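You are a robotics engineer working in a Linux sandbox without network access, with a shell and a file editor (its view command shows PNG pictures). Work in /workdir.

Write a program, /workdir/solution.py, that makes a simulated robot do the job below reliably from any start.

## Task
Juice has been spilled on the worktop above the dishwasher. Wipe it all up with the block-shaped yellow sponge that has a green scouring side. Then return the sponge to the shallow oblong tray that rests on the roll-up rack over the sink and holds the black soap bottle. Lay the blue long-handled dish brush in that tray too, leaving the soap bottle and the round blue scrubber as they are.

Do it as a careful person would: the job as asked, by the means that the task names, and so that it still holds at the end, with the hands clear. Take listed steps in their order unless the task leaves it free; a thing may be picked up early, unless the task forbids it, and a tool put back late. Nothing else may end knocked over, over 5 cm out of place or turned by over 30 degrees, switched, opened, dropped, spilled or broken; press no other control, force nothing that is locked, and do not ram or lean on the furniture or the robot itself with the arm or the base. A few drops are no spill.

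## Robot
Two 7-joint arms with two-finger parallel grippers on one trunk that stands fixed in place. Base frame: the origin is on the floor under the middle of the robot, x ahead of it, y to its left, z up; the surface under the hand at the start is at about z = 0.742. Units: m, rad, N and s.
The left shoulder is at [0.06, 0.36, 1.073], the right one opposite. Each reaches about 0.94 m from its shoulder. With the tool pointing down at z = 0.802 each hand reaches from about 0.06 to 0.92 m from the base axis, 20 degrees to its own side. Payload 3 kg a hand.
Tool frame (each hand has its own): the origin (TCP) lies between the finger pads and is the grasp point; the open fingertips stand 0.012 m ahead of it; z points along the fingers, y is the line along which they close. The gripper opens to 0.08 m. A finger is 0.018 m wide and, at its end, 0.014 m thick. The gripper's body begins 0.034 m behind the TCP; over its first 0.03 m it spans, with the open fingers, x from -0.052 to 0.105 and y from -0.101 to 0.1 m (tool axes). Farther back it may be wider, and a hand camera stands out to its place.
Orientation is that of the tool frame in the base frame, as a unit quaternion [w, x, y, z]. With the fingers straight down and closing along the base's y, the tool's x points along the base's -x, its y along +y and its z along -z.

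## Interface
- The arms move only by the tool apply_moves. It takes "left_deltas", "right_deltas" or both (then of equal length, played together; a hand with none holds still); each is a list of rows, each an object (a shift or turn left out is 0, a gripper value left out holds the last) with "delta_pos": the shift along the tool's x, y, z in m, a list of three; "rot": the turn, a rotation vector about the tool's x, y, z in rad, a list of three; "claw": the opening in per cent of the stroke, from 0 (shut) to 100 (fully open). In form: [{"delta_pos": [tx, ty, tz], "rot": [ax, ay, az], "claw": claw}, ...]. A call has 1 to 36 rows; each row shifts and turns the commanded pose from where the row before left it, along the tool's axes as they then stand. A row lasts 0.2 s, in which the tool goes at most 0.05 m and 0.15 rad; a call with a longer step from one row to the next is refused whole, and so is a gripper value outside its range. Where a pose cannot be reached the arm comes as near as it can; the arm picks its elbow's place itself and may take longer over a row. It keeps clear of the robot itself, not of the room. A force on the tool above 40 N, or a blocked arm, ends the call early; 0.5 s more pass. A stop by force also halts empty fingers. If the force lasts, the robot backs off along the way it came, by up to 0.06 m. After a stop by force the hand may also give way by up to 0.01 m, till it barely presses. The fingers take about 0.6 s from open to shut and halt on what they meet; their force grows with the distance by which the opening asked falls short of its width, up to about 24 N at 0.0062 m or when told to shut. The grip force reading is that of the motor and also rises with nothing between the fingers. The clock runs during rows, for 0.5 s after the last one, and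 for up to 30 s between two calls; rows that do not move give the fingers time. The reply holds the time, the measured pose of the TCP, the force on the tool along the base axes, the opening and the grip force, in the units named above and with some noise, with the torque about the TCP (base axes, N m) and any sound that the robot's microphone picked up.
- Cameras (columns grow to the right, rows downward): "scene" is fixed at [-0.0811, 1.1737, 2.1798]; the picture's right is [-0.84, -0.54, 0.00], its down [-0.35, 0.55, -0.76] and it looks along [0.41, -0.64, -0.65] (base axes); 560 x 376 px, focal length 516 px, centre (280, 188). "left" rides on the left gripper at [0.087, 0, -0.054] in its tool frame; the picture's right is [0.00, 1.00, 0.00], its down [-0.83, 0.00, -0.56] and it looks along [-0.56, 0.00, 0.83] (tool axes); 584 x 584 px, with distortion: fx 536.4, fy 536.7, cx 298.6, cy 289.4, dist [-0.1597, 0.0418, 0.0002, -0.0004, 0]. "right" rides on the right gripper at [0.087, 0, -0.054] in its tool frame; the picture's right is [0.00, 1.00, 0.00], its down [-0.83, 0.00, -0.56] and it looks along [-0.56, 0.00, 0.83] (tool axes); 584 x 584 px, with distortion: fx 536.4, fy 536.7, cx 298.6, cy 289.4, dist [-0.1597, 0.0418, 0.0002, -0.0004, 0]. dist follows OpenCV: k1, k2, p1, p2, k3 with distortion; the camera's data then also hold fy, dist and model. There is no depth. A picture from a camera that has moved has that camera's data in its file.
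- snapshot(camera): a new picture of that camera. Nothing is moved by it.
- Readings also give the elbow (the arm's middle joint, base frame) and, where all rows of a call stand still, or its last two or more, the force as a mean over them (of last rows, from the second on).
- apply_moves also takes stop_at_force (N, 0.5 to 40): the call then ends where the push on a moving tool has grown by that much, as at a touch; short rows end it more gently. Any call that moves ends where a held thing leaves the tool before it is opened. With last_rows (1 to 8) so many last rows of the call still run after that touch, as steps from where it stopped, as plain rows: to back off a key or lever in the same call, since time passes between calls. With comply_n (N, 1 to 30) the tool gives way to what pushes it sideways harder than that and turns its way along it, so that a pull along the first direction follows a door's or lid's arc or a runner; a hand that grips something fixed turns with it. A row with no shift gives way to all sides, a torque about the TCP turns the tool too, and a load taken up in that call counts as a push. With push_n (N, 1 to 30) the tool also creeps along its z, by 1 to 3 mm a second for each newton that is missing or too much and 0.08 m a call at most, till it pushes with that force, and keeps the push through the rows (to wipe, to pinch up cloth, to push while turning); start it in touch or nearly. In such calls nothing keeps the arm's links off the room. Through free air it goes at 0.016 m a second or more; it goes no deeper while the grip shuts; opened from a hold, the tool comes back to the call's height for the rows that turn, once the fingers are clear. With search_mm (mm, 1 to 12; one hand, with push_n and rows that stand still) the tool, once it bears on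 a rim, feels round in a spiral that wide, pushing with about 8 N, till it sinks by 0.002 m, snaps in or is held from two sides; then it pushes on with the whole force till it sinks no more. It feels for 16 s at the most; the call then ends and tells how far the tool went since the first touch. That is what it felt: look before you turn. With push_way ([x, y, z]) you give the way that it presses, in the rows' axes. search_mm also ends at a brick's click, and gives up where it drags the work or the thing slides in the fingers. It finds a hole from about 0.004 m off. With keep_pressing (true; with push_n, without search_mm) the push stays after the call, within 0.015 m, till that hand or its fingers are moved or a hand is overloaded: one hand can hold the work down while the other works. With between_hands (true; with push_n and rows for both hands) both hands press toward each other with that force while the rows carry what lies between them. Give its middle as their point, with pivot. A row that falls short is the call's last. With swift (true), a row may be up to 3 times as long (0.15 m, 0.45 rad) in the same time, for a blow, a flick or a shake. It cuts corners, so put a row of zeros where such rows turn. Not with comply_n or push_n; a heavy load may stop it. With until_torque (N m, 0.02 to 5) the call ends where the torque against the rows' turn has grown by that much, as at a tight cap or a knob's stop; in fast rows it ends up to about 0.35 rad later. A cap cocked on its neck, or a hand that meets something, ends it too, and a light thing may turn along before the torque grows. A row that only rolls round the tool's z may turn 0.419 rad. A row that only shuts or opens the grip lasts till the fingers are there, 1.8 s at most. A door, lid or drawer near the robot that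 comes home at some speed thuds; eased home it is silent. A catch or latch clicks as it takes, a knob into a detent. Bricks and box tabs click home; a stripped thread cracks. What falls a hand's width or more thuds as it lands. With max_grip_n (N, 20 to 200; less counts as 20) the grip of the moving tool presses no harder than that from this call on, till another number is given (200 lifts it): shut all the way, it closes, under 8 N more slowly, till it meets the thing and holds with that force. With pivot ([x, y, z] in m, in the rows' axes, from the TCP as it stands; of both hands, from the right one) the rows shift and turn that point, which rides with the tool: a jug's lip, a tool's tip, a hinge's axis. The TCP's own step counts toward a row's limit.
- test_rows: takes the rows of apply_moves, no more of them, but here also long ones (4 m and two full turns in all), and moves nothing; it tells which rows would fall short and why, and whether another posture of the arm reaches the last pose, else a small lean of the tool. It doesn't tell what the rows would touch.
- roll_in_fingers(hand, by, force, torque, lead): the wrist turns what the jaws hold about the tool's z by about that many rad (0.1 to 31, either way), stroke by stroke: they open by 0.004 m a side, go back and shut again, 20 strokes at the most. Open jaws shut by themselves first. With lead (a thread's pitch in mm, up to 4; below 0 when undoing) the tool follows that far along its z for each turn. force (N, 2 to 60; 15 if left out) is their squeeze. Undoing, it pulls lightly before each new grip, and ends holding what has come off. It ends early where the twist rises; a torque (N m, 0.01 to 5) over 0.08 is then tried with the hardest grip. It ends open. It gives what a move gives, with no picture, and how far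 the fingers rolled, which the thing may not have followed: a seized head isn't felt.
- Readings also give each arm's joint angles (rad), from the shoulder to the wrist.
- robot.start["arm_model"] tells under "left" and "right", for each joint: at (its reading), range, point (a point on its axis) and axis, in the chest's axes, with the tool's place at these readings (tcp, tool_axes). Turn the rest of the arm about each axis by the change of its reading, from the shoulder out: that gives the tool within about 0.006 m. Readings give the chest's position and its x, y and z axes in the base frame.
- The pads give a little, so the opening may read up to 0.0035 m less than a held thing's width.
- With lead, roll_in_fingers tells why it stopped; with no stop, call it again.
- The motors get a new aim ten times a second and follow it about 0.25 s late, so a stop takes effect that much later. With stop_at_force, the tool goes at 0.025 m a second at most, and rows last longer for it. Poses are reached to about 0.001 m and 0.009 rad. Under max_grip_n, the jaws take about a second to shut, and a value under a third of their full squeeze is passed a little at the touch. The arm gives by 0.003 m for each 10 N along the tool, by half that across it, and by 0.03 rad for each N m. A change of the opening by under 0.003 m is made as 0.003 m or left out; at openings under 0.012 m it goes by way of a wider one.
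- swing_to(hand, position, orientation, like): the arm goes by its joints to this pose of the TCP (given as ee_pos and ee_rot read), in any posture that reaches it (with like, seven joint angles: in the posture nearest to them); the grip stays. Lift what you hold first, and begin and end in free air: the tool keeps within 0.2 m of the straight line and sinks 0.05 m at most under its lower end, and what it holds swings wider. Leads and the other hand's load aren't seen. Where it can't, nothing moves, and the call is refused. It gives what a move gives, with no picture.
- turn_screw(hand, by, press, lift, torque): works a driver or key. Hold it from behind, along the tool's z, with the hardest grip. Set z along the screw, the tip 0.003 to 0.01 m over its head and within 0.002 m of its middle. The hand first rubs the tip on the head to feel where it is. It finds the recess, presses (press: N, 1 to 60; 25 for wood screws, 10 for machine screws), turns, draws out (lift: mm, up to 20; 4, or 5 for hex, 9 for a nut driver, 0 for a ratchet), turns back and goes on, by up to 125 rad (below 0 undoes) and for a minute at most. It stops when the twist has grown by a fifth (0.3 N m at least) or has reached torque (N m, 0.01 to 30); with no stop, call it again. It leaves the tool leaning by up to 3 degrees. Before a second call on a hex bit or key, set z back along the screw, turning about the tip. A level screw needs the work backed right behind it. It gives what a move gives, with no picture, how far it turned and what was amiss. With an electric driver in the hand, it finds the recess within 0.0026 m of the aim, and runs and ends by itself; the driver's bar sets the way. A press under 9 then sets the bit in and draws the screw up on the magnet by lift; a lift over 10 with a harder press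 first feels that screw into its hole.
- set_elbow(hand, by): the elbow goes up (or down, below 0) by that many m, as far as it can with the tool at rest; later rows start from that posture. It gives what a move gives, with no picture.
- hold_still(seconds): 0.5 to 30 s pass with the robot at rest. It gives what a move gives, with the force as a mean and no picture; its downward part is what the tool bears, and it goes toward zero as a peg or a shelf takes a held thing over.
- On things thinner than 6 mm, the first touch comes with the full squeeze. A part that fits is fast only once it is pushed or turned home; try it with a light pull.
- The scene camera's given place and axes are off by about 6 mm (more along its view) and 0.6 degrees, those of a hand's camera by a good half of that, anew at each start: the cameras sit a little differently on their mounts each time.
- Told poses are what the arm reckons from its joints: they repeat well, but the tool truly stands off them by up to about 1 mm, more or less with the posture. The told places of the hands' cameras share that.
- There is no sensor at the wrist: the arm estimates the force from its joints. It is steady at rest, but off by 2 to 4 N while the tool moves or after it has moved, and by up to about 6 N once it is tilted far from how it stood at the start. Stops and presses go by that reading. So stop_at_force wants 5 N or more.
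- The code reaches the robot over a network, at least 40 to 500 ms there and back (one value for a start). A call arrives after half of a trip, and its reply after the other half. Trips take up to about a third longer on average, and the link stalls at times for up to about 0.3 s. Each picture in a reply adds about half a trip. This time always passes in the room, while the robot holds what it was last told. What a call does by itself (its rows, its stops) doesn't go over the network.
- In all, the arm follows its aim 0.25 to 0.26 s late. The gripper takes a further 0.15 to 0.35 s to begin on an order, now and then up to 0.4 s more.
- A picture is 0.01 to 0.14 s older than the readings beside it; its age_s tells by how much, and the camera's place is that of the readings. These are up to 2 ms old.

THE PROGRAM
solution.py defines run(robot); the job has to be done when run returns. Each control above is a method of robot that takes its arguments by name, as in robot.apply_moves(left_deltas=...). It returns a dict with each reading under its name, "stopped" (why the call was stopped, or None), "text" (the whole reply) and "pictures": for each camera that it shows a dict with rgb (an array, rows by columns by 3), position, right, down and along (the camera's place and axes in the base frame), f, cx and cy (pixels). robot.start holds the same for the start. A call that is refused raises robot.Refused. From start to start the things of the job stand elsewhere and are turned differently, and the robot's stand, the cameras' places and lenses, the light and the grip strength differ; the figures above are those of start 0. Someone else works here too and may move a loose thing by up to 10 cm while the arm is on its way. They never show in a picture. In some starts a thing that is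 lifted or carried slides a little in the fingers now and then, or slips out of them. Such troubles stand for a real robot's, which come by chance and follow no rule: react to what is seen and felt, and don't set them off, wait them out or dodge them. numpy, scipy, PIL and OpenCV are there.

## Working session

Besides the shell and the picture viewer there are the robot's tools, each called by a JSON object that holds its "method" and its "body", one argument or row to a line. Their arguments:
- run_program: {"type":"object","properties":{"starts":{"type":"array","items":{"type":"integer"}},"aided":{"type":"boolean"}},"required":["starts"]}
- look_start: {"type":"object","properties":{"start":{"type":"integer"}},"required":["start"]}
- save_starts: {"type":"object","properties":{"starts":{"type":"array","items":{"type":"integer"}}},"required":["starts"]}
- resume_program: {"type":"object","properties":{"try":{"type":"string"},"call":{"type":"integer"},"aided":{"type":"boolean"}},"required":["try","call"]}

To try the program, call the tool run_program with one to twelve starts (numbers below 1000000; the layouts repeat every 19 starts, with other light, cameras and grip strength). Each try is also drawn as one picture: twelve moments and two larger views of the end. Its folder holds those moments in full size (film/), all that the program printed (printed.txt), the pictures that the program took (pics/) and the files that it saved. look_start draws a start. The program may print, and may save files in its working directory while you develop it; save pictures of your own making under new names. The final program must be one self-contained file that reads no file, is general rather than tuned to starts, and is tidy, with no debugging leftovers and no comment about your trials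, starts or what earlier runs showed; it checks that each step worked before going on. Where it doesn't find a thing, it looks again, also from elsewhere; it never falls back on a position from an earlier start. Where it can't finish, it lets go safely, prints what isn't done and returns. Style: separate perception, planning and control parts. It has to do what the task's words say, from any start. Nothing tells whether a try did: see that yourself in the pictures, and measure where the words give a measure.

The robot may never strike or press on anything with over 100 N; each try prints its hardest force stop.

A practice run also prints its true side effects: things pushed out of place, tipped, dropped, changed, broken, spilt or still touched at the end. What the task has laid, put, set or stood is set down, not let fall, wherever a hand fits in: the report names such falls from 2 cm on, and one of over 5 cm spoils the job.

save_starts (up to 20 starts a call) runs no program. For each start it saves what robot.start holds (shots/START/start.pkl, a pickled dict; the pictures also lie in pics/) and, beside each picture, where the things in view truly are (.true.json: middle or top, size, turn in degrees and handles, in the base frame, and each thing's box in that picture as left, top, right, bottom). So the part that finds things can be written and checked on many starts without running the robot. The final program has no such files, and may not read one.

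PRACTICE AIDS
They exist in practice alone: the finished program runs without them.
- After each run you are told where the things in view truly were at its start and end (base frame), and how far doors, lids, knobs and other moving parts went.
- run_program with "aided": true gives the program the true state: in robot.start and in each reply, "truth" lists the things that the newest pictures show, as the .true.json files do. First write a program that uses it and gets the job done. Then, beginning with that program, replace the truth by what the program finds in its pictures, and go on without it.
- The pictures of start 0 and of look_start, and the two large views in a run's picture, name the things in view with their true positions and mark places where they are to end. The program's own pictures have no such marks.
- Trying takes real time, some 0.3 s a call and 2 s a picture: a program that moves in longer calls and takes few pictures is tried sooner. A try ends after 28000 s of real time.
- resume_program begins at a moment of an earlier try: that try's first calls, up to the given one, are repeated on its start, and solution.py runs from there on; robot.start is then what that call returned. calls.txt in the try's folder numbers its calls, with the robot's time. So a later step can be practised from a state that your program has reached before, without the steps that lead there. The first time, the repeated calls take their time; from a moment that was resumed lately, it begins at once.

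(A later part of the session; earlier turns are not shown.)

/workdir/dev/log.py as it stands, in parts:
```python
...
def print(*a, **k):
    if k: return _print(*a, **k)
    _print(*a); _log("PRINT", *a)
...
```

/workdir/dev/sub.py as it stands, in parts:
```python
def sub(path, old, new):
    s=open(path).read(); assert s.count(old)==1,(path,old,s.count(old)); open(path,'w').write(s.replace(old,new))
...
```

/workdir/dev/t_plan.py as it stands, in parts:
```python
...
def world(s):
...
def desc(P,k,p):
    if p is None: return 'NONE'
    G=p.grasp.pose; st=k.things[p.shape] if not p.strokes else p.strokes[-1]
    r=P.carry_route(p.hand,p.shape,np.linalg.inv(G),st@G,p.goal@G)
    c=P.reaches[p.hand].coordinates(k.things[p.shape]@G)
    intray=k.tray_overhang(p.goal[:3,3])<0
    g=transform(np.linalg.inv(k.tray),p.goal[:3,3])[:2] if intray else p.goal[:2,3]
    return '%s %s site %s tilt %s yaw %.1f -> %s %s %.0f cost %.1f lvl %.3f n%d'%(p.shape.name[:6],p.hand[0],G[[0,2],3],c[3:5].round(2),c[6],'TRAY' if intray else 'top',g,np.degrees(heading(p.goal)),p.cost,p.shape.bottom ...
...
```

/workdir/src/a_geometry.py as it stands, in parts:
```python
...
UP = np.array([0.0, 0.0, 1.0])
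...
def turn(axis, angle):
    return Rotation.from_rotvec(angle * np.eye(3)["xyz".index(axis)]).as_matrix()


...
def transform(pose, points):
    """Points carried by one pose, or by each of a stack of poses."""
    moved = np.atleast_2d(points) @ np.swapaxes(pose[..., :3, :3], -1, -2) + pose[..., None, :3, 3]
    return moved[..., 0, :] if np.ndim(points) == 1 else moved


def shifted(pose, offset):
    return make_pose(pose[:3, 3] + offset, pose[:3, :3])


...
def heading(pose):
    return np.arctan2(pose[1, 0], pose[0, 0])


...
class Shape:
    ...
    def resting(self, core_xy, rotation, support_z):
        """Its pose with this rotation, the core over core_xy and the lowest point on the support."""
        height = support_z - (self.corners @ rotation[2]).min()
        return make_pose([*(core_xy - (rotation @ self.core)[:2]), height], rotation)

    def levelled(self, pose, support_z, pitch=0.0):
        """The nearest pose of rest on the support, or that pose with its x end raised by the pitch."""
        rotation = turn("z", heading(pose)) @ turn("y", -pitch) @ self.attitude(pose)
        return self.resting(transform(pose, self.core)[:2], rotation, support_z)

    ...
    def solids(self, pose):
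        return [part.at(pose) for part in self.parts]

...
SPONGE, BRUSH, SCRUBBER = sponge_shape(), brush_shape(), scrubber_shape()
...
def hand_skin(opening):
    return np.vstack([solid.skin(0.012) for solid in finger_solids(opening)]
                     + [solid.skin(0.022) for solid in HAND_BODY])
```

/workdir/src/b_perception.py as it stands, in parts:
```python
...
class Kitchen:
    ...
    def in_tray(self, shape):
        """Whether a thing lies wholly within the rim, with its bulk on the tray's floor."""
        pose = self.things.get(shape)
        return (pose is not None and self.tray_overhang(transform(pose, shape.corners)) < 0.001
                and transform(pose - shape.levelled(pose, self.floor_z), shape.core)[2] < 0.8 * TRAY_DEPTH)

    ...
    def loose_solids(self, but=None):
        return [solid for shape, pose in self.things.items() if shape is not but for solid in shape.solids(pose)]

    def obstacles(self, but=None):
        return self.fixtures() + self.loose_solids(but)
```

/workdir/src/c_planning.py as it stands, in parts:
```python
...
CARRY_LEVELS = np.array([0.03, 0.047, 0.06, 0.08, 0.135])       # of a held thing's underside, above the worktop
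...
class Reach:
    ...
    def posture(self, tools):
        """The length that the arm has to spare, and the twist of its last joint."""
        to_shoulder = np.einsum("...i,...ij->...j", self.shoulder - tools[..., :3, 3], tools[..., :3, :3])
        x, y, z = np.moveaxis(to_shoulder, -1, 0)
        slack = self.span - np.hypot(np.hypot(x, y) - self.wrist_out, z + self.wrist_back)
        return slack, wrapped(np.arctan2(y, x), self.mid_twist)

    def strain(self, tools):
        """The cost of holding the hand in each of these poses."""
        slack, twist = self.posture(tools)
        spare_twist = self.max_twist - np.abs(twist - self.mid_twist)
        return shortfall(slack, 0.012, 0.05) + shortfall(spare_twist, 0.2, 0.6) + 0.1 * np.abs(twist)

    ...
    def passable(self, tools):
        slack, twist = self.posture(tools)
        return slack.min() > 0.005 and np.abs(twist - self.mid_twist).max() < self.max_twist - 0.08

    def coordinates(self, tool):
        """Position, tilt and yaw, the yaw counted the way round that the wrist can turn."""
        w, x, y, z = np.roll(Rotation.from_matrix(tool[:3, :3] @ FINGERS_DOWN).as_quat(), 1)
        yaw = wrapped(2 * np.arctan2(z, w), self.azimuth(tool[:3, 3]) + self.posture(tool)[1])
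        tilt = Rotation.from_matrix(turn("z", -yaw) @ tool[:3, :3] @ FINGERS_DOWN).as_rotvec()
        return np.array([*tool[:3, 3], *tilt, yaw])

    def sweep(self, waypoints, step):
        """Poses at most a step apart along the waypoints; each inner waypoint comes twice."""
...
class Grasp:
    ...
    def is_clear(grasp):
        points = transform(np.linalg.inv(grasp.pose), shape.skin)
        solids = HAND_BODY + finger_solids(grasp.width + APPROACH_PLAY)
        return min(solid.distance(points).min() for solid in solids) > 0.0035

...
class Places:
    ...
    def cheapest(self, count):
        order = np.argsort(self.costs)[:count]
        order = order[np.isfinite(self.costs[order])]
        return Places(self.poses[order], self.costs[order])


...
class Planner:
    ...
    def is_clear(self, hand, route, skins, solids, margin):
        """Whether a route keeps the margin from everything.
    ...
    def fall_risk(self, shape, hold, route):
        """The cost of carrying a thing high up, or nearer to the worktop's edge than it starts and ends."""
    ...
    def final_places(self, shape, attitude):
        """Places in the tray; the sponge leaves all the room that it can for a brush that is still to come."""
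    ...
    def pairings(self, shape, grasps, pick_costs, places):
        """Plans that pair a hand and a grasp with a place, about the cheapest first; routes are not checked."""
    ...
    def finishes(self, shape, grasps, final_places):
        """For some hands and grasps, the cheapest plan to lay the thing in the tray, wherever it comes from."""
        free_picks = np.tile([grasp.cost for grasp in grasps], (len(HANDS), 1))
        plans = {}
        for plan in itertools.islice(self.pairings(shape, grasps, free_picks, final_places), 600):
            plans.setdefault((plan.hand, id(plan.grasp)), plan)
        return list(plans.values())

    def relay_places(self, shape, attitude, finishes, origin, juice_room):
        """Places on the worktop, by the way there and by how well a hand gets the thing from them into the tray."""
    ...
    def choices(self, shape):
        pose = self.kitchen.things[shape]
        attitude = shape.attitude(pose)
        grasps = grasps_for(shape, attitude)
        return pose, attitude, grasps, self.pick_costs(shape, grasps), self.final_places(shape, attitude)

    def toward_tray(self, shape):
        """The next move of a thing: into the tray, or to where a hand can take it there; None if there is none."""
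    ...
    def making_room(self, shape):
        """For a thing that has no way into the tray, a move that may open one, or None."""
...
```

```bash
cd /workdir && cat dev/t_plan.py dev/t_low.py dev/t_mc.py dev/sub.py dev/build.sh dev/log.py; diff src_v3/c_planning.py src/c_planning.py
```

```text
import sys,time; sys.path.insert(0,'dev')
from sheet import load,truth
exec(open('src/a_geometry.py').read()+open('src/b_perception.py').read()+open('src/c_planning.py').read())
np.set_printoptions(precision=3,suppress=True)
def world(s):
    d=load(s); t={x['name']:x for x in truth(s)}
    sp=np.array(t['sponge']['centre']); off=sp-[0.58,0.35,0.929]
    br=t['dish brush']; ya=np.radians(br['yaw'])+np.pi; head=np.array(br['centre'])-0.082*np.array([np.cos(ya),np.sin(ya),0])
    k=Kitchen(); k.tray=make_pose(off+[0.757,-0.153,0.932],turn('z',0.03)); k.scrubber=make_pose(off+[0.778,-0.138,0.932],turn('z',np.radians(-78)))
    k.bottle=off+[0.892,-0.16,0.932]; k.towel_stand=off+[0.866,0.562,0.915]
    g=plane_grid(off+[0.524,0.165,0.915],(0.044,0.054),0.002).reshape(-1,3); k.juice=g[(((g-off-[0.524,0.165,0.915])[:,:2]/[0.044,0.054])**2).sum(1)<1]
    k.things={SPONGE:make_pose(sp,turn('z',np.radians(92))),BRUSH:BRUSH.resting(head[:2],turn('z',ya),0.915)}
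    return k,Planner(k,{h:Reach(d,h) for h in HANDS}),off
def desc(P,k,p):
    if p is None: return 'NONE'
    G=p.grasp.pose; st=k.things[p.shape] if not p.strokes else p.strokes[-1]
    r=P.carry_route(p.hand,p.shape,np.linalg.inv(G),st@G,p.goal@G)
    c=P.reaches[p.hand].coordinates(k.things[p.shape]@G)
    intray=k.tray_overhang(p.goal[:3,3])<0
    g=transform(np.linalg.inv(k.tray),p.goal[:3,3])[:2] if intray else p.goal[:2,3]
    return '%s %s site %s tilt %s yaw %.1f -> %s %s %.0f cost %.1f lvl %.3f n%d'%(p.shape.name[:6],p.hand[0],G[[0,2],3],c[3:5].round(2),c[6],'TRAY' if intray else 'top',g,np.degrees(heading(p.goal)),p.cost,p.shape.bottom(r[1]@np.linalg.inv(G))-0.915,len(r))+' risk %.1f'%P.fall_risk(p.shape,np.linalg.inv(G),r)+' w%.3f'%p.grasp.width
def simulate(k,P,verbose=True):
    out=[]; t0=time.time()
    p=P.wiping(k.juice)
    if p is None:
        p=P.out_of_the_way(BRUSH); out.append('aside '+desc(P,k,p))
        if p is None: return False,out
        k.things[BRUSH]=p.goal; p=P.wiping(k.juice)
    out.append('wipe '+desc(P,k,p)+(' wyaw %.0f n%d'%(np.degrees(heading(p.strokes[0])),len(p.strokes)) if p else '')+' %.1fs'%(time.time()-t0))
    if p is None: return False,out
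    k.things[SPONGE]=p.goal
    for sh in (SPONGE,BRUSH):
        for i in range(4):
            t0=time.time(); p=P.toward_tray(sh); out.append(desc(P,k,p)+' %.1fs'%(time.time()-t0))
            if p is None: return False,out
            k.things[sh]=p.goal
            if k.in_tray(sh): break
        else: return False,out
    return True,out
if __name__=='__main__':
    for s in map(int,sys.argv[1:]):
        k,P,off=world(s); ok,out=simulate(k,P); print(s,ok); print('\n'.join('   '+o for o in out))
exec(open('dev/t_plan.py').read().split("if __name__")[0])
for s in map(int,sys.argv[1:]):
    k,P,off=world(s); k.things[SPONGE]=P.final_places(SPONGE,np.eye(3)).cheapest(1).poses[0]
    for i in range(3):
        p=P.toward_tray(BRUSH); G=p.grasp.pose; H=np.linalg.inv(G)
        r=P.carry_route(p.hand,BRUSH,H,k.things[BRUSH]@G,p.goal@G); t0=time.time(); r=P.kept_low(p.hand,BRUSH,H,r)
        print(s,'%.1fs'%(time.time()-t0),' '.join('(%.2f %.2f %.3f %.0f)'%((q@H)[0,3]-k.front_x,(q@H)[1,3]-k.sink_y,BRUSH.bottom(q@H)-0.915,np.degrees(heading(q@H))) for q in r))
        k.things[BRUSH]=p.goal
        if k.in_tray(BRUSH): break
# post-slip brush poses: python3 dev/t_mc.py seed n region
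import sys
exec(open('dev/t_plan.py').read().split("if __name__")[0])
seed,n,region=int(sys.argv[1]),int(sys.argv[2]),sys.argv[3]
rng=np.random.default_rng(seed); W={}
for i in range(n):
    s=int(rng.integers(19)); k,P,off=world(s)
    k.things[SPONGE]=k.tray@SPONGE.resting(np.array([-0.117,0.03]),np.eye(3),0.0)
    k.things[SPONGE]=P.final_places(SPONGE,np.eye(3)).cheapest(1).poses[0]
    a=int(rng.integers(5))
    while True:
        if region=='top': xy=np.array([k.front_x+rng.uniform(0.03,0.35),k.sink_y+rng.uniform(0.03,0.45)])
        if region=='rack': xy=np.array([k.front_x+rng.uniform(0.05,0.16),k.sink_y+rng.uniform(-0.25,0.0)])
        z=k.support_z(np.array([*xy,0.0]))
        pose=BRUSH.resting(xy,turn('z',rng.uniform(-np.pi,np.pi))@BRUSH.attitudes[a],z)
        pts=transform(pose,BRUSH.skin)
        if min(o.distance(pts).min() for o in k.obstacles(but=BRUSH)[1:] if o is not None)>-0.001 and pts[:,0].min()>k.front_x-0.1: break
    k.things[BRUSH]=pose; out=[]; ok=False; t0=time.time()
    for j in range(5):
        p=P.toward_tray(BRUSH)
        if p is None: out.append('NONE'); break
        out.append(desc(P,k,p)[7:]); k.things[BRUSH]=p.goal
        if k.in_tray(BRUSH): ok=True; break
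    print('OK ' if ok else 'BAD','L%d a%d'%(s,a),'from front %.2f sink %.2f yaw %.0f'%(xy[0]-k.front_x,xy[1]-k.sink_y,np.degrees(heading(pose))),'%.0fs'%(time.time()-t0),'legs',len(out),'costs',[o.split('cost ')[-1].split()[0] for o in out],'w',[o.split(' w')[-1] for o in out],flush=True)
    if not ok and len(sys.argv)>4: print('\n'.join('      '+o for o in out))
def sub(path, old, new):
    s=open(path).read(); assert s.count(old)==1,(path,old,s.count(old)); open(path,'w').write(s.replace(old,new))
A,B,C,D,J=['src/'+n for n in ('a_geometry.py','b_perception.py','c_planning.py','d_control.py','e_job.py')]
#!/bin/sh
cd /workdir && cat src/*.py > solution.py && if [ "$1" = log ]; then cat dev/log.py >> solution.py; fi; python3 -m py_compile solution.py && wc -l solution.py


# ---------------- dev logging (not part of the final program)
import time as _time, pickle as _pickle
np.set_printoptions(precision=3, suppress=True, linewidth=200)
_S = {"t": 0.0, "truth": {}, "n": 0}
def _log(*a):
    with open("log.txt", "a") as f: print("%6.1f" % _S["t"], *a, file=f)
_print = print
def print(*a, **k):
    if k: return _print(*a, **k)
    _print(*a); _log("PRINT", *a)
def _note(r):
    _S["t"] = r.get("time_s", _S["t"])
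    t = r.get("truth")
    if t:
        for x in (t["things"] if isinstance(t, dict) else t): _S["truth"][x["name"]] = x
def _err(shape, pose):
    x = _S["truth"].get(shape.name)
    s = "at %s yaw %.0f tilt %.0f bottom %.4f" % (transform(pose, shape.core), np.degrees(heading(pose)), np.degrees(np.arccos(min(1, pose[2, 2]))), shape.bottom(pose))
    if x:
        c = transform(pose, np.array([0.082, 0, 0.025]) if shape is BRUSH else np.zeros(3))
        s += " ERR %s yaw %.1f" % (np.round((c - x["centre"]) * 1e3, 1), (np.degrees(heading(pose)) - x.get("yaw", 92) + 90) % 180 - 90)
    return s
_play = Arm.play
def _p(self, rows, **o):
    r = _play(self, rows, **o); _note(self.reading); R = self.reading; h = self.hand
    _log("   mv", h[0], len(rows), {k: v for k, v in o.items() if k != "push_way"} or "", R[h + "_ee_pos"], "F", R[h + "_force"], "w", R[h + "_gripper_width"], R[h + "_grip_force"], (r or "")[:150])
    return r
Arm.play = _p
_view = HandCamera.view
def _l(self, reply, tool, opening):
    v = _view(self, reply, tool, opening); _note(reply); _S["n"] += 1
    _pickle.dump((reply["pictures"][self.hand], tool, opening, self.errors, self.hand, reply.get("truth")), open("v%02d.pkl" % _S["n"], "wb")); _log("   look", self.hand[0], "v%02d" % _S["n"])
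    return v
HandCamera.view = _l
_fit = fit
_depth = [0]
def _wrap(name):
    f = globals()[name]
    def g(shape, *a, **k):
        _depth[0] += 1
        try: r = f(shape, *a, **k)
        finally: _depth[0] -= 1
        if _depth[0] == 0: _log(" ", name, shape.name, "none" if r is None else "m %.2f %s" % (r.match, _err(shape, r.pose)))
        return r
    globals()[name] = g
for _n in ("fit", "spot", "measure", "settle"): _wrap(_n)
def _wrapj(name, show):
    f = getattr(Job, name)
    def g(self, *a):
        if name == "carry_out":
            p = a[0]; G = p.grasp.pose
            _log("PLAN", p.shape.name, p.hand, "site", G[:3, 3], "tilt/yaw", self.arms[p.hand].reach.coordinates(self.kitchen.things[p.shape] @ G)[[3, 4, 6]], "goal", p.goal[:3, 3], "%.0f" % np.degrees(heading(p.goal)), "cost %.1f" % p.cost, "strokes", len(p.strokes))
        r = f(self, *a)
        if show: _log(name.upper(), show(self, r))
        return r
    setattr(Job, name, g)
_wrapj("carry_out", None)
_wrapj("measure_tray", lambda j, r: (r, j.kitchen.tray[:3, 3], round(np.degrees(heading(j.kitchen.tray)), 1), j.kitchen.scrubber[:3, 3], j.kitchen.bottle, j.heights))
_wrapj("survey", lambda j, r: (np.array(j.heights), j.kitchen.towel_stand, len(j.kitchen.juice) * 0.04, j.kitchen.juice.min(0), j.kitchen.juice.max(0)))
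_wrapj("look_for_juice", lambda j, r: (len(j.juice_left) * 0.04, j.juice_left.mean(0) if len(j.juice_left) else None))
_wrapj("has_slid", lambda j, r: r)

7a8
> DROOP = {SPONGE: 0.0, BRUSH: 0.2}       # by this angle a held thing's far end may sink, so it is carried raised
221c222
<     def detours(start, goal, rises, pulls):
---
>     def detours(start, goal, raised_ends, pulls):
224,225c225
<         for (start_rise, goal_rise), (start_pull, goal_pull) in itertools.product(rises, pairs):
<             up, over = shifted(start, start_rise * UP), shifted(goal, goal_rise * UP)
---
>         for (up, over), (start_pull, goal_pull) in itertools.product(raised_ends, pairs):
232,234c232,234
<         heights = np.array([start[2, 3], goal[2, 3]])
<         rises = [(0.0, 0.0)] + [heights.max() + extra - heights for extra in (0.0, 0.06, 0.15)]
<         routes = self.detours(start, goal, rises, [-pull * AHEAD for pull in (0.0, 0.08, 0.18)])
---
>         heights = max(start[2, 3], goal[2, 3]) + np.array([0.0, 0.06, 0.15])
>         raised_ends = [[shifted(end, (height - end[2, 3]) * UP) for end in (start, goal)] for height in heights]
>         routes = self.detours(start, goal, [(start, goal), *raised_ends], np.outer((0.0, -0.08, -0.18), AHEAD))
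249,250c249,255
<         bottoms = np.array([shape.bottom(tool @ hold) for tool in (start, goal)])
<         rises = [level - bottoms for level in self.kitchen.worktop_z + CARRY_LEVELS if level > bottoms[1] + 0.014]
---
>         def raised(tool, level):
>             poses = [shape.levelled(tool @ hold, level, share * DROOP[shape]) @ np.linalg.inv(hold)
>                      for share in (1.0, 0.5, 0.0)]
>             return next((pose for pose in poses if np.isfinite(self.reaches[hand].strain(pose))), poses[-1])
> 
>         raised_ends = [(raised(start, level), raised(goal, level)) for level in self.kitchen.worktop_z + CARRY_LEVELS
>                        if level > shape.bottom(goal @ hold) + 0.014]
252,254c257,259
<         routes = [(self.fall_risk(shape, hold, route), route) for route in self.detours(start, goal, rises, pulls)]
<         routes = [route for risk, route in sorted(routes, key=lambda item: item[0]) if risk < max_risk]
<         return self.first_clear(hand, shape, hold, routes)
---
>         rated = [(self.fall_risk(shape, hold, way), way) for way in self.detours(start, goal, raised_ends, pulls)]
>         routes = [route for risk, route in sorted(rated, key=lambda item: item[0]) if risk < max_risk]
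>         return self.first_clear(hand, shape, hold, shape.attitude(start @ hold), routes)
262,268c267,276
<         return dip[2] < -0.01 and self.first_clear(hand, shape, hold, routes) or route
< 
<     def first_clear(self, hand, shape, hold, routes):
<         """The first of the routes on which the hand and what it holds touch nothing, or None."""
<         skins = [transform(hold, shape.skin), hand_skin(CARRY_OPENING)]
<         solids = self.obstacles(hand, but=shape)
<         return next((route for route in routes if self.is_clear(hand, route, skins, solids, 0.016)), None)
---
>         if dip[2] > -0.01:
>             return route
>         return self.first_clear(hand, shape, hold, shape.attitude(route[0] @ hold), routes) or route
> 
>     def first_clear(self, hand, shape, hold, attitude, routes):
>         """The first route on which the hand and its load touch nothing, or None; a drooping load may graze the top."""
>         drooped = (shape.skin - shape.core) @ attitude.T @ turn("y", -DROOP[shape]) @ attitude + shape.core
>         skins, solids = [transform(hold, shape.skin), hand_skin(CARRY_OPENING)], self.obstacles(hand, but=shape)
>         return next((route for route in routes if self.is_clear(hand, route, skins, solids, 0.016)
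>                      and self.is_clear(hand, route, [transform(hold, drooped)], solids[1:], 0.016)), None)
437,438c445,446
<         """For a thing that has no way into the tray, a move of the other one that may open one, or None."""
<         if shape is SPONGE:
---
>         """For a thing that has no way into the tray, a move that may open one, or None."""
>         if shape is SPONGE or self.kitchen.tray_overhang(transform(self.kitchen.things[BRUSH], BRUSH.core)) < 0:
```

```bash
cd /workdir && cat > /tmp/dbg6.py <<'E'
exec(open('dev/t_plan.py').read().split("if __name__")[0])
s=int(sys.argv[1])
k,P,off=world(s); k.things[SPONGE]=P.final_places(SPONGE,np.eye(3)).cheapest(1).poses[0]
pose,att,grasps,picks,finals=P.choices(BRUSH)
print('brush core',transform(pose,BRUSH.core),np.degrees(heading(pose)),'front',k.front_x,'sink',k.sink_y, 'finite picks',np.isfinite(picks).sum(1))
fin=P.finishes(BRUSH,grasps,finals); print(len(fin))
rel=P.relay_places(BRUSH,att,fin,pose,0.015)
n=0
for plan in itertools.islice(P.pairings(BRUSH,grasps,picks,rel),0,400,40):
    G=plan.grasp.pose;H=np.linalg.inv(G); R=P.reaches[plan.hand]
    print(plan.hand,G[:3,3],'cost %.1f'%plan.cost,plan.goal[:2,3],'%.0f'%np.degrees(heading(plan.goal)),R.coordinates(pose@G)[3:], R.posture(pose@G))
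    for lv in k.worktop_z+CARRY_LEVELS[:2]:
        for sh in (1,.5,0):
            a=BRUSH.levelled(pose,lv,sh*0.2)@G; b=BRUSH.levelled(plan.goal,lv,sh*0.2)@G
            r=[pose@G,a,b,plan.goal@G]
            sol=P.obstacles(plan.hand,but=BRUSH)
            dro=(BRUSH.skin-BRUSH.core)@att.T@turn('y',-0.2)@att+BRUSH.core
            print('   %.3f %.1f strain %.1f %.1f pass'%(lv-k.worktop_z,sh,R.strain(a),R.strain(b)),R.passable(R.sweep(r,0.015)),[P.is_clear(plan.hand,r,[x],so,0.016) for x,so in ((transform(H,BRUSH.skin),sol),(hand_skin(0.06),sol),(transform(H,dro),sol[1:]))], 'risk',P.fall_risk(BRUSH,H,r))
    n+=1
    if n>2: break
E
python3 /tmp/dbg6.py 6
```

```text
brush core [0.909 0.19  0.948] -6.999999999999986 front 0.562 sink -0.022 finite picks [19  0]
44
left [0.007 0.    0.046] cost 5.1 [0.619 0.068] 0 [-0.    -0.457 -0.    -0.122] (np.float64(0.019058207435502572), np.float64(0.08914115380585663))
   0.030 1.0 strain 0.0 0.1 pass True [True, True, False] risk 0.0
   0.030 0.5 strain 0.2 0.1 pass True [True, True, False] risk 0.0
   0.030 0.0 strain 0.8 0.1 pass True [True, True, False] risk 0.0
   0.047 1.0 strain 0.0 0.1 pass True [True, True, False] risk 0.0
   0.047 0.5 strain 0.2 0.1 pass True [True, True, False] risk 0.0
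   0.047 0.0 strain 0.8 0.1 pass True [True, True, False] risk 0.0
left [0.007 0.    0.046] cost 6.0 [0.619 0.037] 30 [-0.028 -0.461  0.    -0.415] (np.float64(0.016852017442102407), np.float64(-0.2687789334239792))
   0.030 1.0 strain 0.0 0.1 pass True [True, True, False] risk 0.0
   0.030 0.5 strain 0.3 0.1 pass True [True, True, False] risk 0.0
   0.030 0.0 strain 0.9 0.1 pass True [True, True, False] risk 0.0
   0.047 1.0 strain 0.0 0.1 pass True [True, True, False] risk 0.0
   0.047 0.5 strain 0.3 0.1 pass True [True, True, False] risk 0.0
   0.047 0.0 strain 1.0 0.1 pass True [True, True, False] risk 0.0
left [0.007 0.    0.046] cost 6.4 [0.649 0.038] 0 [-0.028  0.461 -0.    -2.971] (np.float64(0.012507982033368448), np.float64(-2.7005741720776717))
   0.030 1.0 strain 0.3 0.2 pass True [True, True, False] risk 0.0
   0.030 0.5 strain 0.6 0.2 pass True [True, True, False] risk 0.0
   0.030 0.0 strain inf 0.2 pass True [True, True, False] risk 0.0
   0.047 1.0 strain 0.3 0.2 pass True [True, True, False] risk 0.0
   0.047 0.5 strain 0.7 0.2 pass True [True, True, False] risk 0.0
   0.047 0.0 strain inf 0.2 pass True [True, True, False] risk 0.0
```

```bash
cd /workdir && python3 - <<'E'
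exec(open('dev/sub.py').read())
sub(C,'''        """The first route on which the hand and its load touch nothing, or None; a drooping load may graze the top."""
''','''        """The first route on which the hand and its load touch nothing, and a drooping load nothing loose; or None."""
''')
sub(C,'''        return next((route for route in routes if self.is_clear(hand, route, skins, solids, 0.016)
                     and self.is_clear(hand, route, [transform(hold, drooped)], solids[1:], 0.016)), None)
''','''        loose = self.kitchen.loose_solids(but=shape)
        return next((route for route in routes if self.is_clear(hand, route, skins, solids, 0.016)
                     and self.is_clear(hand, route, [transform(hold, drooped)], loose, 0.016)), None)
''')
E
(python3 dev/t_plan.py 0 1 2 3 4 5 6 7 8 9 > /tmp/pa.txt 2>&1 & python3 dev/t_plan.py 10 11 12 13 14 15 16 17 18 > /tmp/pb.txt 2>&1; wait); cat /tmp/pa.txt /tmp/pb.txt | cut -c1-170
```

```text
0 True
   wipe sponge l site [0.    0.011] tilt [-0.    0.15] yaw 1.6 -> top [0.652 0.068] 0 cost 4.3 lvl 0.030 n4 risk 0.0 w0.066 wyaw 0 n6 3.2s
   sponge r site [0.    0.007] tilt [0. 0.] yaw 0.0 -> TRAY [-0.103  0.03 ] 2 cost 3.1 lvl 0.047 n4 risk 0.0 w0.066 2.2s
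   dish b l site [0.007 0.046] tilt [-0.   -0.24] yaw 0.4 -> TRAY [-0.136 -0.042] -5 cost 3.0 lvl 0.060 n6 risk 0.0 w0.048 2.7s
1 True
   wipe sponge l site [0.    0.007] tilt [0. 0.] yaw -1.5 -> top [0.652 0.018] 180 cost 3.8 lvl 0.030 n4 risk 0.0 w0.066 wyaw 150 n6 2.7s
   sponge r site [0.    0.007] tilt [0. 0.] yaw -0.0 -> TRAY [-0.103  0.03 ] -178 cost 3.1 lvl 0.047 n4 risk 0.0 w0.066 2.2s
   dish b l site [0.007 0.046] tilt [-0.   -0.02] yaw 0.7 -> top [0.679 0.018] 0 cost 3.5 lvl 0.030 n4 risk 0.0 w0.048 2.4s
   dish b r site [0.007 0.046] tilt [ 0.03 -0.02] yaw 0.3 -> TRAY [-0.133 -0.042] -5 cost 1.4 lvl 0.060 n6 risk 0.0 w0.048 2.5s
2 True
   wipe sponge l site [0.    0.011] tilt [0. 0.] yaw -1.5 -> top [0.602 0.118] 180 cost 4.6 lvl 0.030 n4 risk 0.0 w0.066 wyaw 180 n6 2.3s
   sponge l site [0.    0.007] tilt [0. 0.] yaw -0.0 -> TRAY [-0.103  0.03 ] -178 cost 3.1 lvl 0.047 n4 risk 0.0 w0.066 2.4s
   dish b l site [0.007 0.046] tilt [ 0.   -0.02] yaw 1.6 -> TRAY [-0.133 -0.042] -5 cost 2.0 lvl 0.060 n5 risk 0.0 w0.048 3.0s
3 True
   wipe sponge l site [0.    0.007] tilt [ 0.   -0.15] yaw -1.5 -> top [0.592 0.018] -150 cost 4.6 lvl 0.030 n4 risk 0.0 w0.066 wyaw 180 n6 2.7s
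   sponge r site [0.    0.007] tilt [0. 0.] yaw 0.5 -> TRAY [-0.103  0.03 ] -178 cost 3.1 lvl 0.047 n4 risk 0.0 w0.066 2.1s
   dish b l site [0.007 0.046] tilt [-0.   -0.02] yaw -1.3 -> top [0.679 0.018] 0 cost 3.5 lvl 0.030 n4 risk 0.0 w0.048 2.4s
   dish b r site [0.007 0.046] tilt [ 0.03 -0.02] yaw 0.3 -> TRAY [-0.133 -0.042] -5 cost 1.4 lvl 0.060 n6 risk 0.0 w0.048 2.8s
4 True
   wipe sponge l site [0.    0.007] tilt [0. 0.] yaw -1.5 -> top [0.422 0.118] 150 cost 4.0 lvl 0.030 n4 risk 0.0 w0.066 wyaw 150 n6 3.4s
   sponge l site [0.    0.007] tilt [0. 0.] yaw -0.5 -> TRAY [-0.103  0.03 ] -178 cost 3.2 lvl 0.047 n4 risk 0.0 w0.066 2.3s
   dish b l site [0.007 0.046] tilt [ 0.   -0.02] yaw -0.9 -> TRAY [-0.133 -0.042] -5 cost 1.5 lvl 0.060 n6 risk 0.0 w0.048 2.8s
5 True
   wipe sponge l site [0.    0.007] tilt [0. 0.] yaw -1.5 -> top [0.422 0.068] 150 cost 4.0 lvl 0.030 n4 risk 0.0 w0.066 wyaw 150 n6 2.7s
   sponge l site [0.    0.007] tilt [0. 0.] yaw -0.5 -> TRAY [-0.103  0.03 ] -178 cost 3.2 lvl 0.047 n4 risk 0.0 w0.066 2.3s
   dish b l site [0.007 0.046] tilt [ 0.   -0.13] yaw -1.0 -> TRAY [-0.133 -0.042] -5 cost 2.2 lvl 0.060 n6 risk 0.0 w0.048 2.5s
6 True
   wipe sponge l site [0.    0.007] tilt [0. 0.] yaw -1.5 -> top [0.622 0.068] 150 cost 4.3 lvl 0.030 n4 risk 0.0 w0.066 wyaw 150 n6 2.4s
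   sponge r site [0.    0.007] tilt [ 0.   -0.15] yaw -0.5 -> TRAY [-0.103  0.03 ] -178 cost 3.6 lvl 0.047 n4 risk 0.0 w0.066 1.7s
   dish b l site [0.007 0.046] tilt [-0.   -0.46] yaw -0.1 -> top [0.619 0.068] 0 cost 6.8 lvl 0.030 n4 risk 0.0 w0.048 2.3s
   dish b r site [0.007 0.046] tilt [ 0.03 -0.02] yaw 0.3 -> TRAY [-0.133 -0.042] -5 cost 1.5 lvl 0.060 n5 risk 0.0 w0.048 2.4s
7 True
   wipe sponge l site [0.    0.007] tilt [0. 0.] yaw -1.5 -> top [0.652 0.018] 180 cost 3.8 lvl 0.030 n4 risk 0.0 w0.066 wyaw 150 n6 2.8s
   sponge r site [0.    0.007] tilt [0. 0.] yaw -0.0 -> TRAY [-0.103  0.03 ] -178 cost 3.1 lvl 0.047 n4 risk 0.0 w0.066 2.2s
   dish b l site [0.007 0.046] tilt [ 0.   -0.09] yaw -0.2 -> top [0.679 0.017] 30 cost 4.1 lvl 0.030 n4 risk 0.0 w0.048 2.1s
   dish b r site [0.007 0.046] tilt [-0.   -0.02] yaw 0.5 -> TRAY [-0.133 -0.042] -5 cost 1.4 lvl 0.060 n6 risk 0.0 w0.048 2.5s
8 True
   wipe sponge l site [0.    0.011] tilt [-0.    0.15] yaw 1.6 -> top [0.652 0.068] 0 cost 4.4 lvl 0.030 n4 risk 0.0 w0.066 wyaw 0 n6 2.9s
   sponge r site [0.    0.007] tilt [0. 0.] yaw 0.0 -> TRAY [-0.103  0.03 ] 2 cost 3.1 lvl 0.047 n4 risk 0.0 w0.066 2.2s
   dish b l site [0.007 0.046] tilt [-0.   -0.24] yaw 0.5 -> TRAY [-0.136 -0.042] -5 cost 3.1 lvl 0.060 n6 risk 0.0 w0.048 2.7s
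9 True
   wipe sponge l site [0.    0.007] tilt [0. 0.] yaw -1.5 -> top [0.652 0.018] 180 cost 3.8 lvl 0.030 n4 risk 0.0 w0.066 wyaw 150 n6 2.2s
   sponge r site [0.    0.007] tilt [0. 0.] yaw -0.0 -> TRAY [-0.103  0.03 ] -178 cost 3.1 lvl 0.047 n4 risk 0.0 w0.066 1.4s
   dish b l site [0.007 0.046] tilt [ 0.   -0.02] yaw 0.4 -> top [0.679 0.018] 0 cost 3.4 lvl 0.030 n4 risk 0.0 w0.048 1.5s
   dish b r site [0.007 0.046] tilt [ 0.03 -0.02] yaw 0.3 -> TRAY [-0.133 -0.042] -5 cost 1.4 lvl 0.060 n6 risk 0.0 w0.048 1.9s
10 True
   wipe sponge l site [0.    0.007] tilt [0. 0.] yaw -1.5 -> top [0.372 0.068] 150 cost 4.0 lvl 0.030 n4 risk 0.0 w0.066 wyaw 150 n6 2.8s
   sponge l site [0.    0.007] tilt [0. 0.] yaw -0.5 -> TRAY [-0.103  0.03 ] -178 cost 3.2 lvl 0.047 n4 risk 0.0 w0.066 2.5s
   dish b r site [0.007 0.046] tilt [-0.   -0.02] yaw 1.0 -> TRAY [-0.133 -0.042] -5 cost 1.4 lvl 0.060 n6 risk 0.0 w0.048 2.7s
11 True
   wipe sponge l site [0.    0.007] tilt [0. 0.] yaw -1.5 -> top [0.742 0.068] -150 cost 4.4 lvl 0.030 n4 risk 0.0 w0.066 wyaw -150 n6 2.7s
   sponge r site [0.    0.007] tilt [ 0.   -0.15] yaw 0.5 -> TRAY [-0.103  0.03 ] -178 cost 3.7 lvl 0.047 n4 risk 0.0 w0.066 2.0s
   dish b l site [0.07  0.051] tilt [ 0.15 -0.22] yaw -0.8 -> top [0.619 0.068] 0 cost 7.4 lvl 0.030 n4 risk 0.0 w0.015 2.1s
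   dish b r site [0.007 0.046] tilt [ 0.03 -0.02] yaw 0.3 -> TRAY [-0.133 -0.042] -5 cost 1.5 lvl 0.060 n5 risk 0.0 w0.048 2.3s
12 True
   wipe sponge l site [0.    0.007] tilt [0. 0.] yaw -1.5 -> top [0.472 0.018] 150 cost 4.1 lvl 0.030 n4 risk 0.0 w0.066 wyaw 150 n6 2.7s
   sponge r site [0.    0.007] tilt [0. 0.] yaw -0.5 -> TRAY [-0.103  0.03 ] -178 cost 3.3 lvl 0.047 n4 risk 0.0 w0.066 2.7s
   dish b r site [0.007 0.046] tilt [0.05 0.19] yaw 3.1 -> TRAY [-0.133 -0.042] -5 cost 4.3 lvl 0.060 n6 risk 0.0 w0.048 2.9s
13 True
   wipe sponge l site [0.    0.007] tilt [0. 0.] yaw -1.5 -> top [0.552 0.018] 150 cost 3.9 lvl 0.030 n4 risk 0.0 w0.066 wyaw 150 n6 2.7s
   sponge l site [0.    0.007] tilt [0. 0.] yaw -0.5 -> TRAY [-0.103  0.03 ] -178 cost 3.1 lvl 0.047 n4 risk 0.0 w0.066 2.2s
   dish b r site [0.007 0.046] tilt [ 0.   -0.13] yaw 0.7 -> TRAY [-0.133 -0.042] -5 cost 2.1 lvl 0.060 n6 risk 0.0 w0.048 3.2s
14 True
   wipe sponge l site [0.    0.007] tilt [0. 0.] yaw -1.5 -> top [0.422 0.018] 150 cost 4.4 lvl 0.030 n4 risk 0.0 w0.066 wyaw 180 n6 3.2s
   sponge r site [0.    0.007] tilt [0. 0.] yaw -0.5 -> TRAY [-0.103  0.03 ] -178 cost 3.3 lvl 0.047 n4 risk 0.0 w0.066 1.9s
   dish b r site [0.007 0.046] tilt [ 0.03 -0.09] yaw 1.0 -> TRAY [-0.133 -0.042] -5 cost 2.2 lvl 0.060 n6 risk 0.0 w0.048 2.9s
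15 True
   wipe sponge l site [0.    0.007] tilt [0. 0.] yaw -1.5 -> top [0.622 0.068] 150 cost 4.3 lvl 0.030 n4 risk 0.0 w0.066 wyaw 150 n6 2.6s
   sponge r site [0.    0.007] tilt [-0.   -0.15] yaw -0.5 -> TRAY [-0.103  0.03 ] -178 cost 3.6 lvl 0.047 n4 risk 0.0 w0.066 1.8s
   dish b l site [0.007 0.046] tilt [ 0.   -0.35] yaw -0.2 -> top [0.619 0.068] 0 cost 6.0 lvl 0.030 n4 risk 0.0 w0.048 2.2s
   dish b r site [0.007 0.046] tilt [ 0.03 -0.02] yaw 0.3 -> TRAY [-0.133 -0.042] -5 cost 1.5 lvl 0.060 n5 risk 0.0 w0.048 2.5s
16 True
   wipe sponge l site [0.    0.007] tilt [0. 0.] yaw -1.5 -> top [0.472 0.228] -150 cost 4.4 lvl 0.030 n4 risk 0.0 w0.066 wyaw 150 n6 2.8s
   sponge r site [0.    0.007] tilt [0. 0.] yaw 0.5 -> TRAY [-0.103  0.03 ] -178 cost 3.4 lvl 0.047 n5 risk 0.0 w0.066 2.3s
   dish b r site [0.007 0.046] tilt [-0.   -0.02] yaw 0.7 -> TRAY [-0.133 -0.042] -5 cost 1.4 lvl 0.060 n6 risk 0.0 w0.048 2.8s
17 True
   wipe sponge l site [0.    0.007] tilt [0. 0.] yaw -1.5 -> top [0.472 0.018] 150 cost 4.1 lvl 0.030 n4 risk 0.0 w0.066 wyaw 150 n6 2.8s
   sponge r site [0.    0.007] tilt [0. 0.] yaw -0.5 -> TRAY [-0.103  0.03 ] -178 cost 3.3 lvl 0.047 n4 risk 0.0 w0.066 2.4s
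   dish b r site [0.007 0.046] tilt [ 0.07 -0.16] yaw 0.6 -> TRAY [-0.124 -0.042] -5 cost 3.0 lvl 0.060 n6 risk 0.8 w0.048 5.4s
18 True
   wipe sponge l site [0.    0.007] tilt [0. 0.] yaw -1.5 -> top [0.652 0.018] 180 cost 3.8 lvl 0.030 n4 risk 0.0 w0.066 wyaw -150 n6 2.5s
   sponge r site [0.    0.007] tilt [0. 0.] yaw -0.0 -> TRAY [-0.103  0.03 ] -178 cost 3.1 lvl 0.047 n4 risk 0.0 w0.066 2.2s
   dish b l site [0.007 0.046] tilt [0.   0.02] yaw -1.6 -> top [0.679 0.017] 30 cost 3.7 lvl 0.030 n4 risk 0.0 w0.048 2.3s
   dish b r site [0.007 0.046] tilt [-0.   -0.02] yaw 0.5 -> TRAY [-0.133 -0.042] -5 cost 1.4 lvl 0.060 n6 risk 0.0 w0.048 2.7s
```

```bash
cd /workdir && cat > dev/t_repair.py <<'E'
exec(open('dev/t_plan.py').read().split("if __name__")[0])
for s in map(int,sys.argv[1:]):
    k,P,off=world(s)
    k.things[SPONGE]=k.tray@SPONGE.resting(np.array([-0.07,-0.02]),turn('z',0.3),0.0)
    b=k.tray@BRUSH.resting(np.array([-0.133,-0.042]),turn('z',-0.12),0.0)
    for pitch,dz in ((0.0,0.02),):
        k.things[BRUSH]=shifted(b,dz*UP)
        print(s,'in tray',k.in_tray(SPONGE),k.in_tray(BRUSH))
        for i in range(6):
            if k.in_tray(BRUSH): print('   DONE'); break
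            t0=time.time(); p=P.toward_tray(BRUSH) or P.making_room(BRUSH); print('  ',desc(P,k,p),'%.1fs'%(time.time()-t0))
            if p is None: break
            k.things[p.shape]=p.goal
E
(python3 dev/t_repair.py 0 2 5 11 > /tmp/pa.txt 2>&1; python3 dev/t_mc.py 3 15 rack v >> /tmp/pa.txt 2>&1 ) & python3 dev/t_mc.py 2 25 top v > /tmp/pb.txt 2>&1; wait; cat /tmp/pa.txt /tmp/pb.txt | cut -c1-170
```

```text
0 in tray True False
   dish b r site [0.007 0.046] tilt [ 0.03 -0.02] yaw 0.2 -> TRAY [-0.145 -0.051] 4 cost 3.0 lvl 0.047 n4 risk 0.0 w0.048 2.6s
   DONE
2 in tray True False
   dish b r site [0.007 0.046] tilt [ 0.03 -0.02] yaw 0.2 -> TRAY [-0.145 -0.051] 4 cost 3.0 lvl 0.047 n4 risk 0.0 w0.048 2.7s
   DONE
5 in tray True False
   dish b r site [0.007 0.046] tilt [ 0.03 -0.02] yaw 0.2 -> TRAY [-0.145 -0.051] 4 cost 3.0 lvl 0.047 n4 risk 0.0 w0.048 2.5s
   DONE
11 in tray True False
   dish b r site [0.007 0.046] tilt [ 0.03 -0.02] yaw 0.2 -> TRAY [-0.145 -0.051] 4 cost 3.1 lvl 0.047 n4 risk 0.0 w0.048 2.6s
   DONE
OK  L15 a0 from front 0.08 sink -0.05 yaw 30 2s legs 1 costs ['1.2'] w ['0.048']
OK  L0 a0 from front 0.10 sink -0.13 yaw -122 3s legs 1 costs ['1.8'] w ['0.048']
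OK  L13 a3 from front 0.10 sink -0.10 yaw 86 4s legs 1 costs ['3.3'] w ['0.048']
OK  L14 a4 from front 0.08 sink -0.09 yaw 71 5s legs 1 costs ['2.7'] w ['0.048']
OK  L16 a1 from front 0.08 sink -0.03 yaw 31 4s legs 1 costs ['3.8'] w ['0.048']
OK  L4 a2 from front 0.08 sink -0.06 yaw 80 7s legs 1 costs ['3.3'] w ['0.048']
OK  L12 a1 from front 0.14 sink -0.14 yaw 93 3s legs 1 costs ['3.8'] w ['0.048']
OK  L6 a4 from front 0.10 sink -0.21 yaw 71 2s legs 1 costs ['3.4'] w ['0.048']
OK  L15 a1 from front 0.09 sink -0.10 yaw -109 2s legs 1 costs ['3.9'] w ['0.048']
OK  L15 a0 from front 0.13 sink -0.06 yaw 24 2s legs 1 costs ['1.1'] w ['0.048']
OK  L17 a4 from front 0.07 sink -0.04 yaw -119 4s legs 1 costs ['3.4'] w ['0.048']
OK  L16 a4 from front 0.12 sink -0.10 yaw 169 9s legs 2 costs ['9.3', '3.4'] w ['0.015', '0.048']
OK  L11 a3 from front 0.14 sink -0.24 yaw -47 2s legs 1 costs ['3.0'] w ['0.048']
OK  L0 a0 from front 0.07 sink -0.20 yaw 129 3s legs 1 costs ['1.4'] w ['0.048']
OK  L9 a0 from front 0.08 sink -0.13 yaw 126 2s legs 1 costs ['1.4'] w ['0.048']
OK  L15 a1 from front 0.13 sink 0.37 yaw -147 4s legs 2 costs ['6.4', '3.9'] w ['0.059', '0.048']
OK  L6 a3 from front 0.26 sink 0.11 yaw -160 4s legs 2 costs ['9.1', '3.4'] w ['0.048', '0.048']
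OK  L10 a1 from front 0.24 sink 0.27 yaw -126 11s legs 2 costs ['5.3', '2.9'] w ['0.059', '0.048']
OK  L14 a2 from front 0.24 sink 0.21 yaw 48 7s legs 1 costs ['4.4'] w ['0.048']
OK  L17 a4 from front 0.25 sink 0.19 yaw -113 5s legs 1 costs ['4.5'] w ['0.048']
OK  L6 a1 from front 0.19 sink 0.40 yaw 99 5s legs 2 costs ['6.4', '3.9'] w ['0.048', '0.048']
OK  L18 a1 from front 0.33 sink 0.23 yaw 70 7s legs 2 costs ['5.9', '3.7'] w ['0.048', '0.048']
OK  L13 a0 from front 0.06 sink 0.11 yaw 138 2s legs 1 costs ['1.5'] w ['0.048']
OK  L9 a3 from front 0.30 sink 0.30 yaw -34 7s legs 2 costs ['6.0', '3.2'] w ['0.048', '0.048']
OK  L11 a2 from front 0.22 sink 0.39 yaw -22 6s legs 2 costs ['7.0', '5.0'] w ['0.059', '0.048']
OK  L9 a4 from front 0.23 sink 0.38 yaw -1 5s legs 1 costs ['4.4'] w ['0.048']
OK  L1 a3 from front 0.14 sink 0.25 yaw -102 3s legs 1 costs ['3.4'] w ['0.048']
OK  L4 a0 from front 0.04 sink 0.32 yaw -16 2s legs 1 costs ['1.5'] w ['0.048']
OK  L5 a4 from front 0.30 sink 0.19 yaw 171 3s legs 1 costs ['3.5'] w ['0.048']
OK  L14 a2 from front 0.28 sink 0.20 yaw -109 5s legs 1 costs ['4.2'] w ['0.048']
OK  L18 a0 from front 0.09 sink 0.28 yaw -139 2s legs 1 costs ['1.8'] w ['0.048']
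OK  L1 a0 from front 0.30 sink 0.07 yaw -18 2s legs 1 costs ['1.3'] w ['0.048']
OK  L10 a2 from front 0.23 sink 0.24 yaw 157 5s legs 1 costs ['3.7'] w ['0.048']
OK  L15 a3 from front 0.21 sink 0.29 yaw 2 3s legs 2 costs ['6.3', '3.2'] w ['0.048', '0.048']
OK  L10 a4 from front 0.10 sink 0.32 yaw 20 4s legs 1 costs ['2.8'] w ['0.048']
OK  L1 a0 from front 0.12 sink 0.42 yaw 102 3s legs 2 costs ['3.6', '1.3'] w ['0.048', '0.048']
OK  L1 a0 from front 0.12 sink 0.03 yaw 118 2s legs 1 costs ['1.4'] w ['0.048']
OK  L9 a0 from front 0.05 sink 0.44 yaw -19 4s legs 2 costs ['3.4', '1.2'] w ['0.048', '0.048']
OK  L4 a1 from front 0.05 sink 0.19 yaw -48 4s legs 1 costs ['3.2'] w ['0.048']
OK  L14 a2 from front 0.17 sink 0.16 yaw 41 4s legs 1 costs ['4.1'] w ['0.048']
```

```bash
cd /workdir && dev/build.sh log
```

```text
1807 solution.py
```

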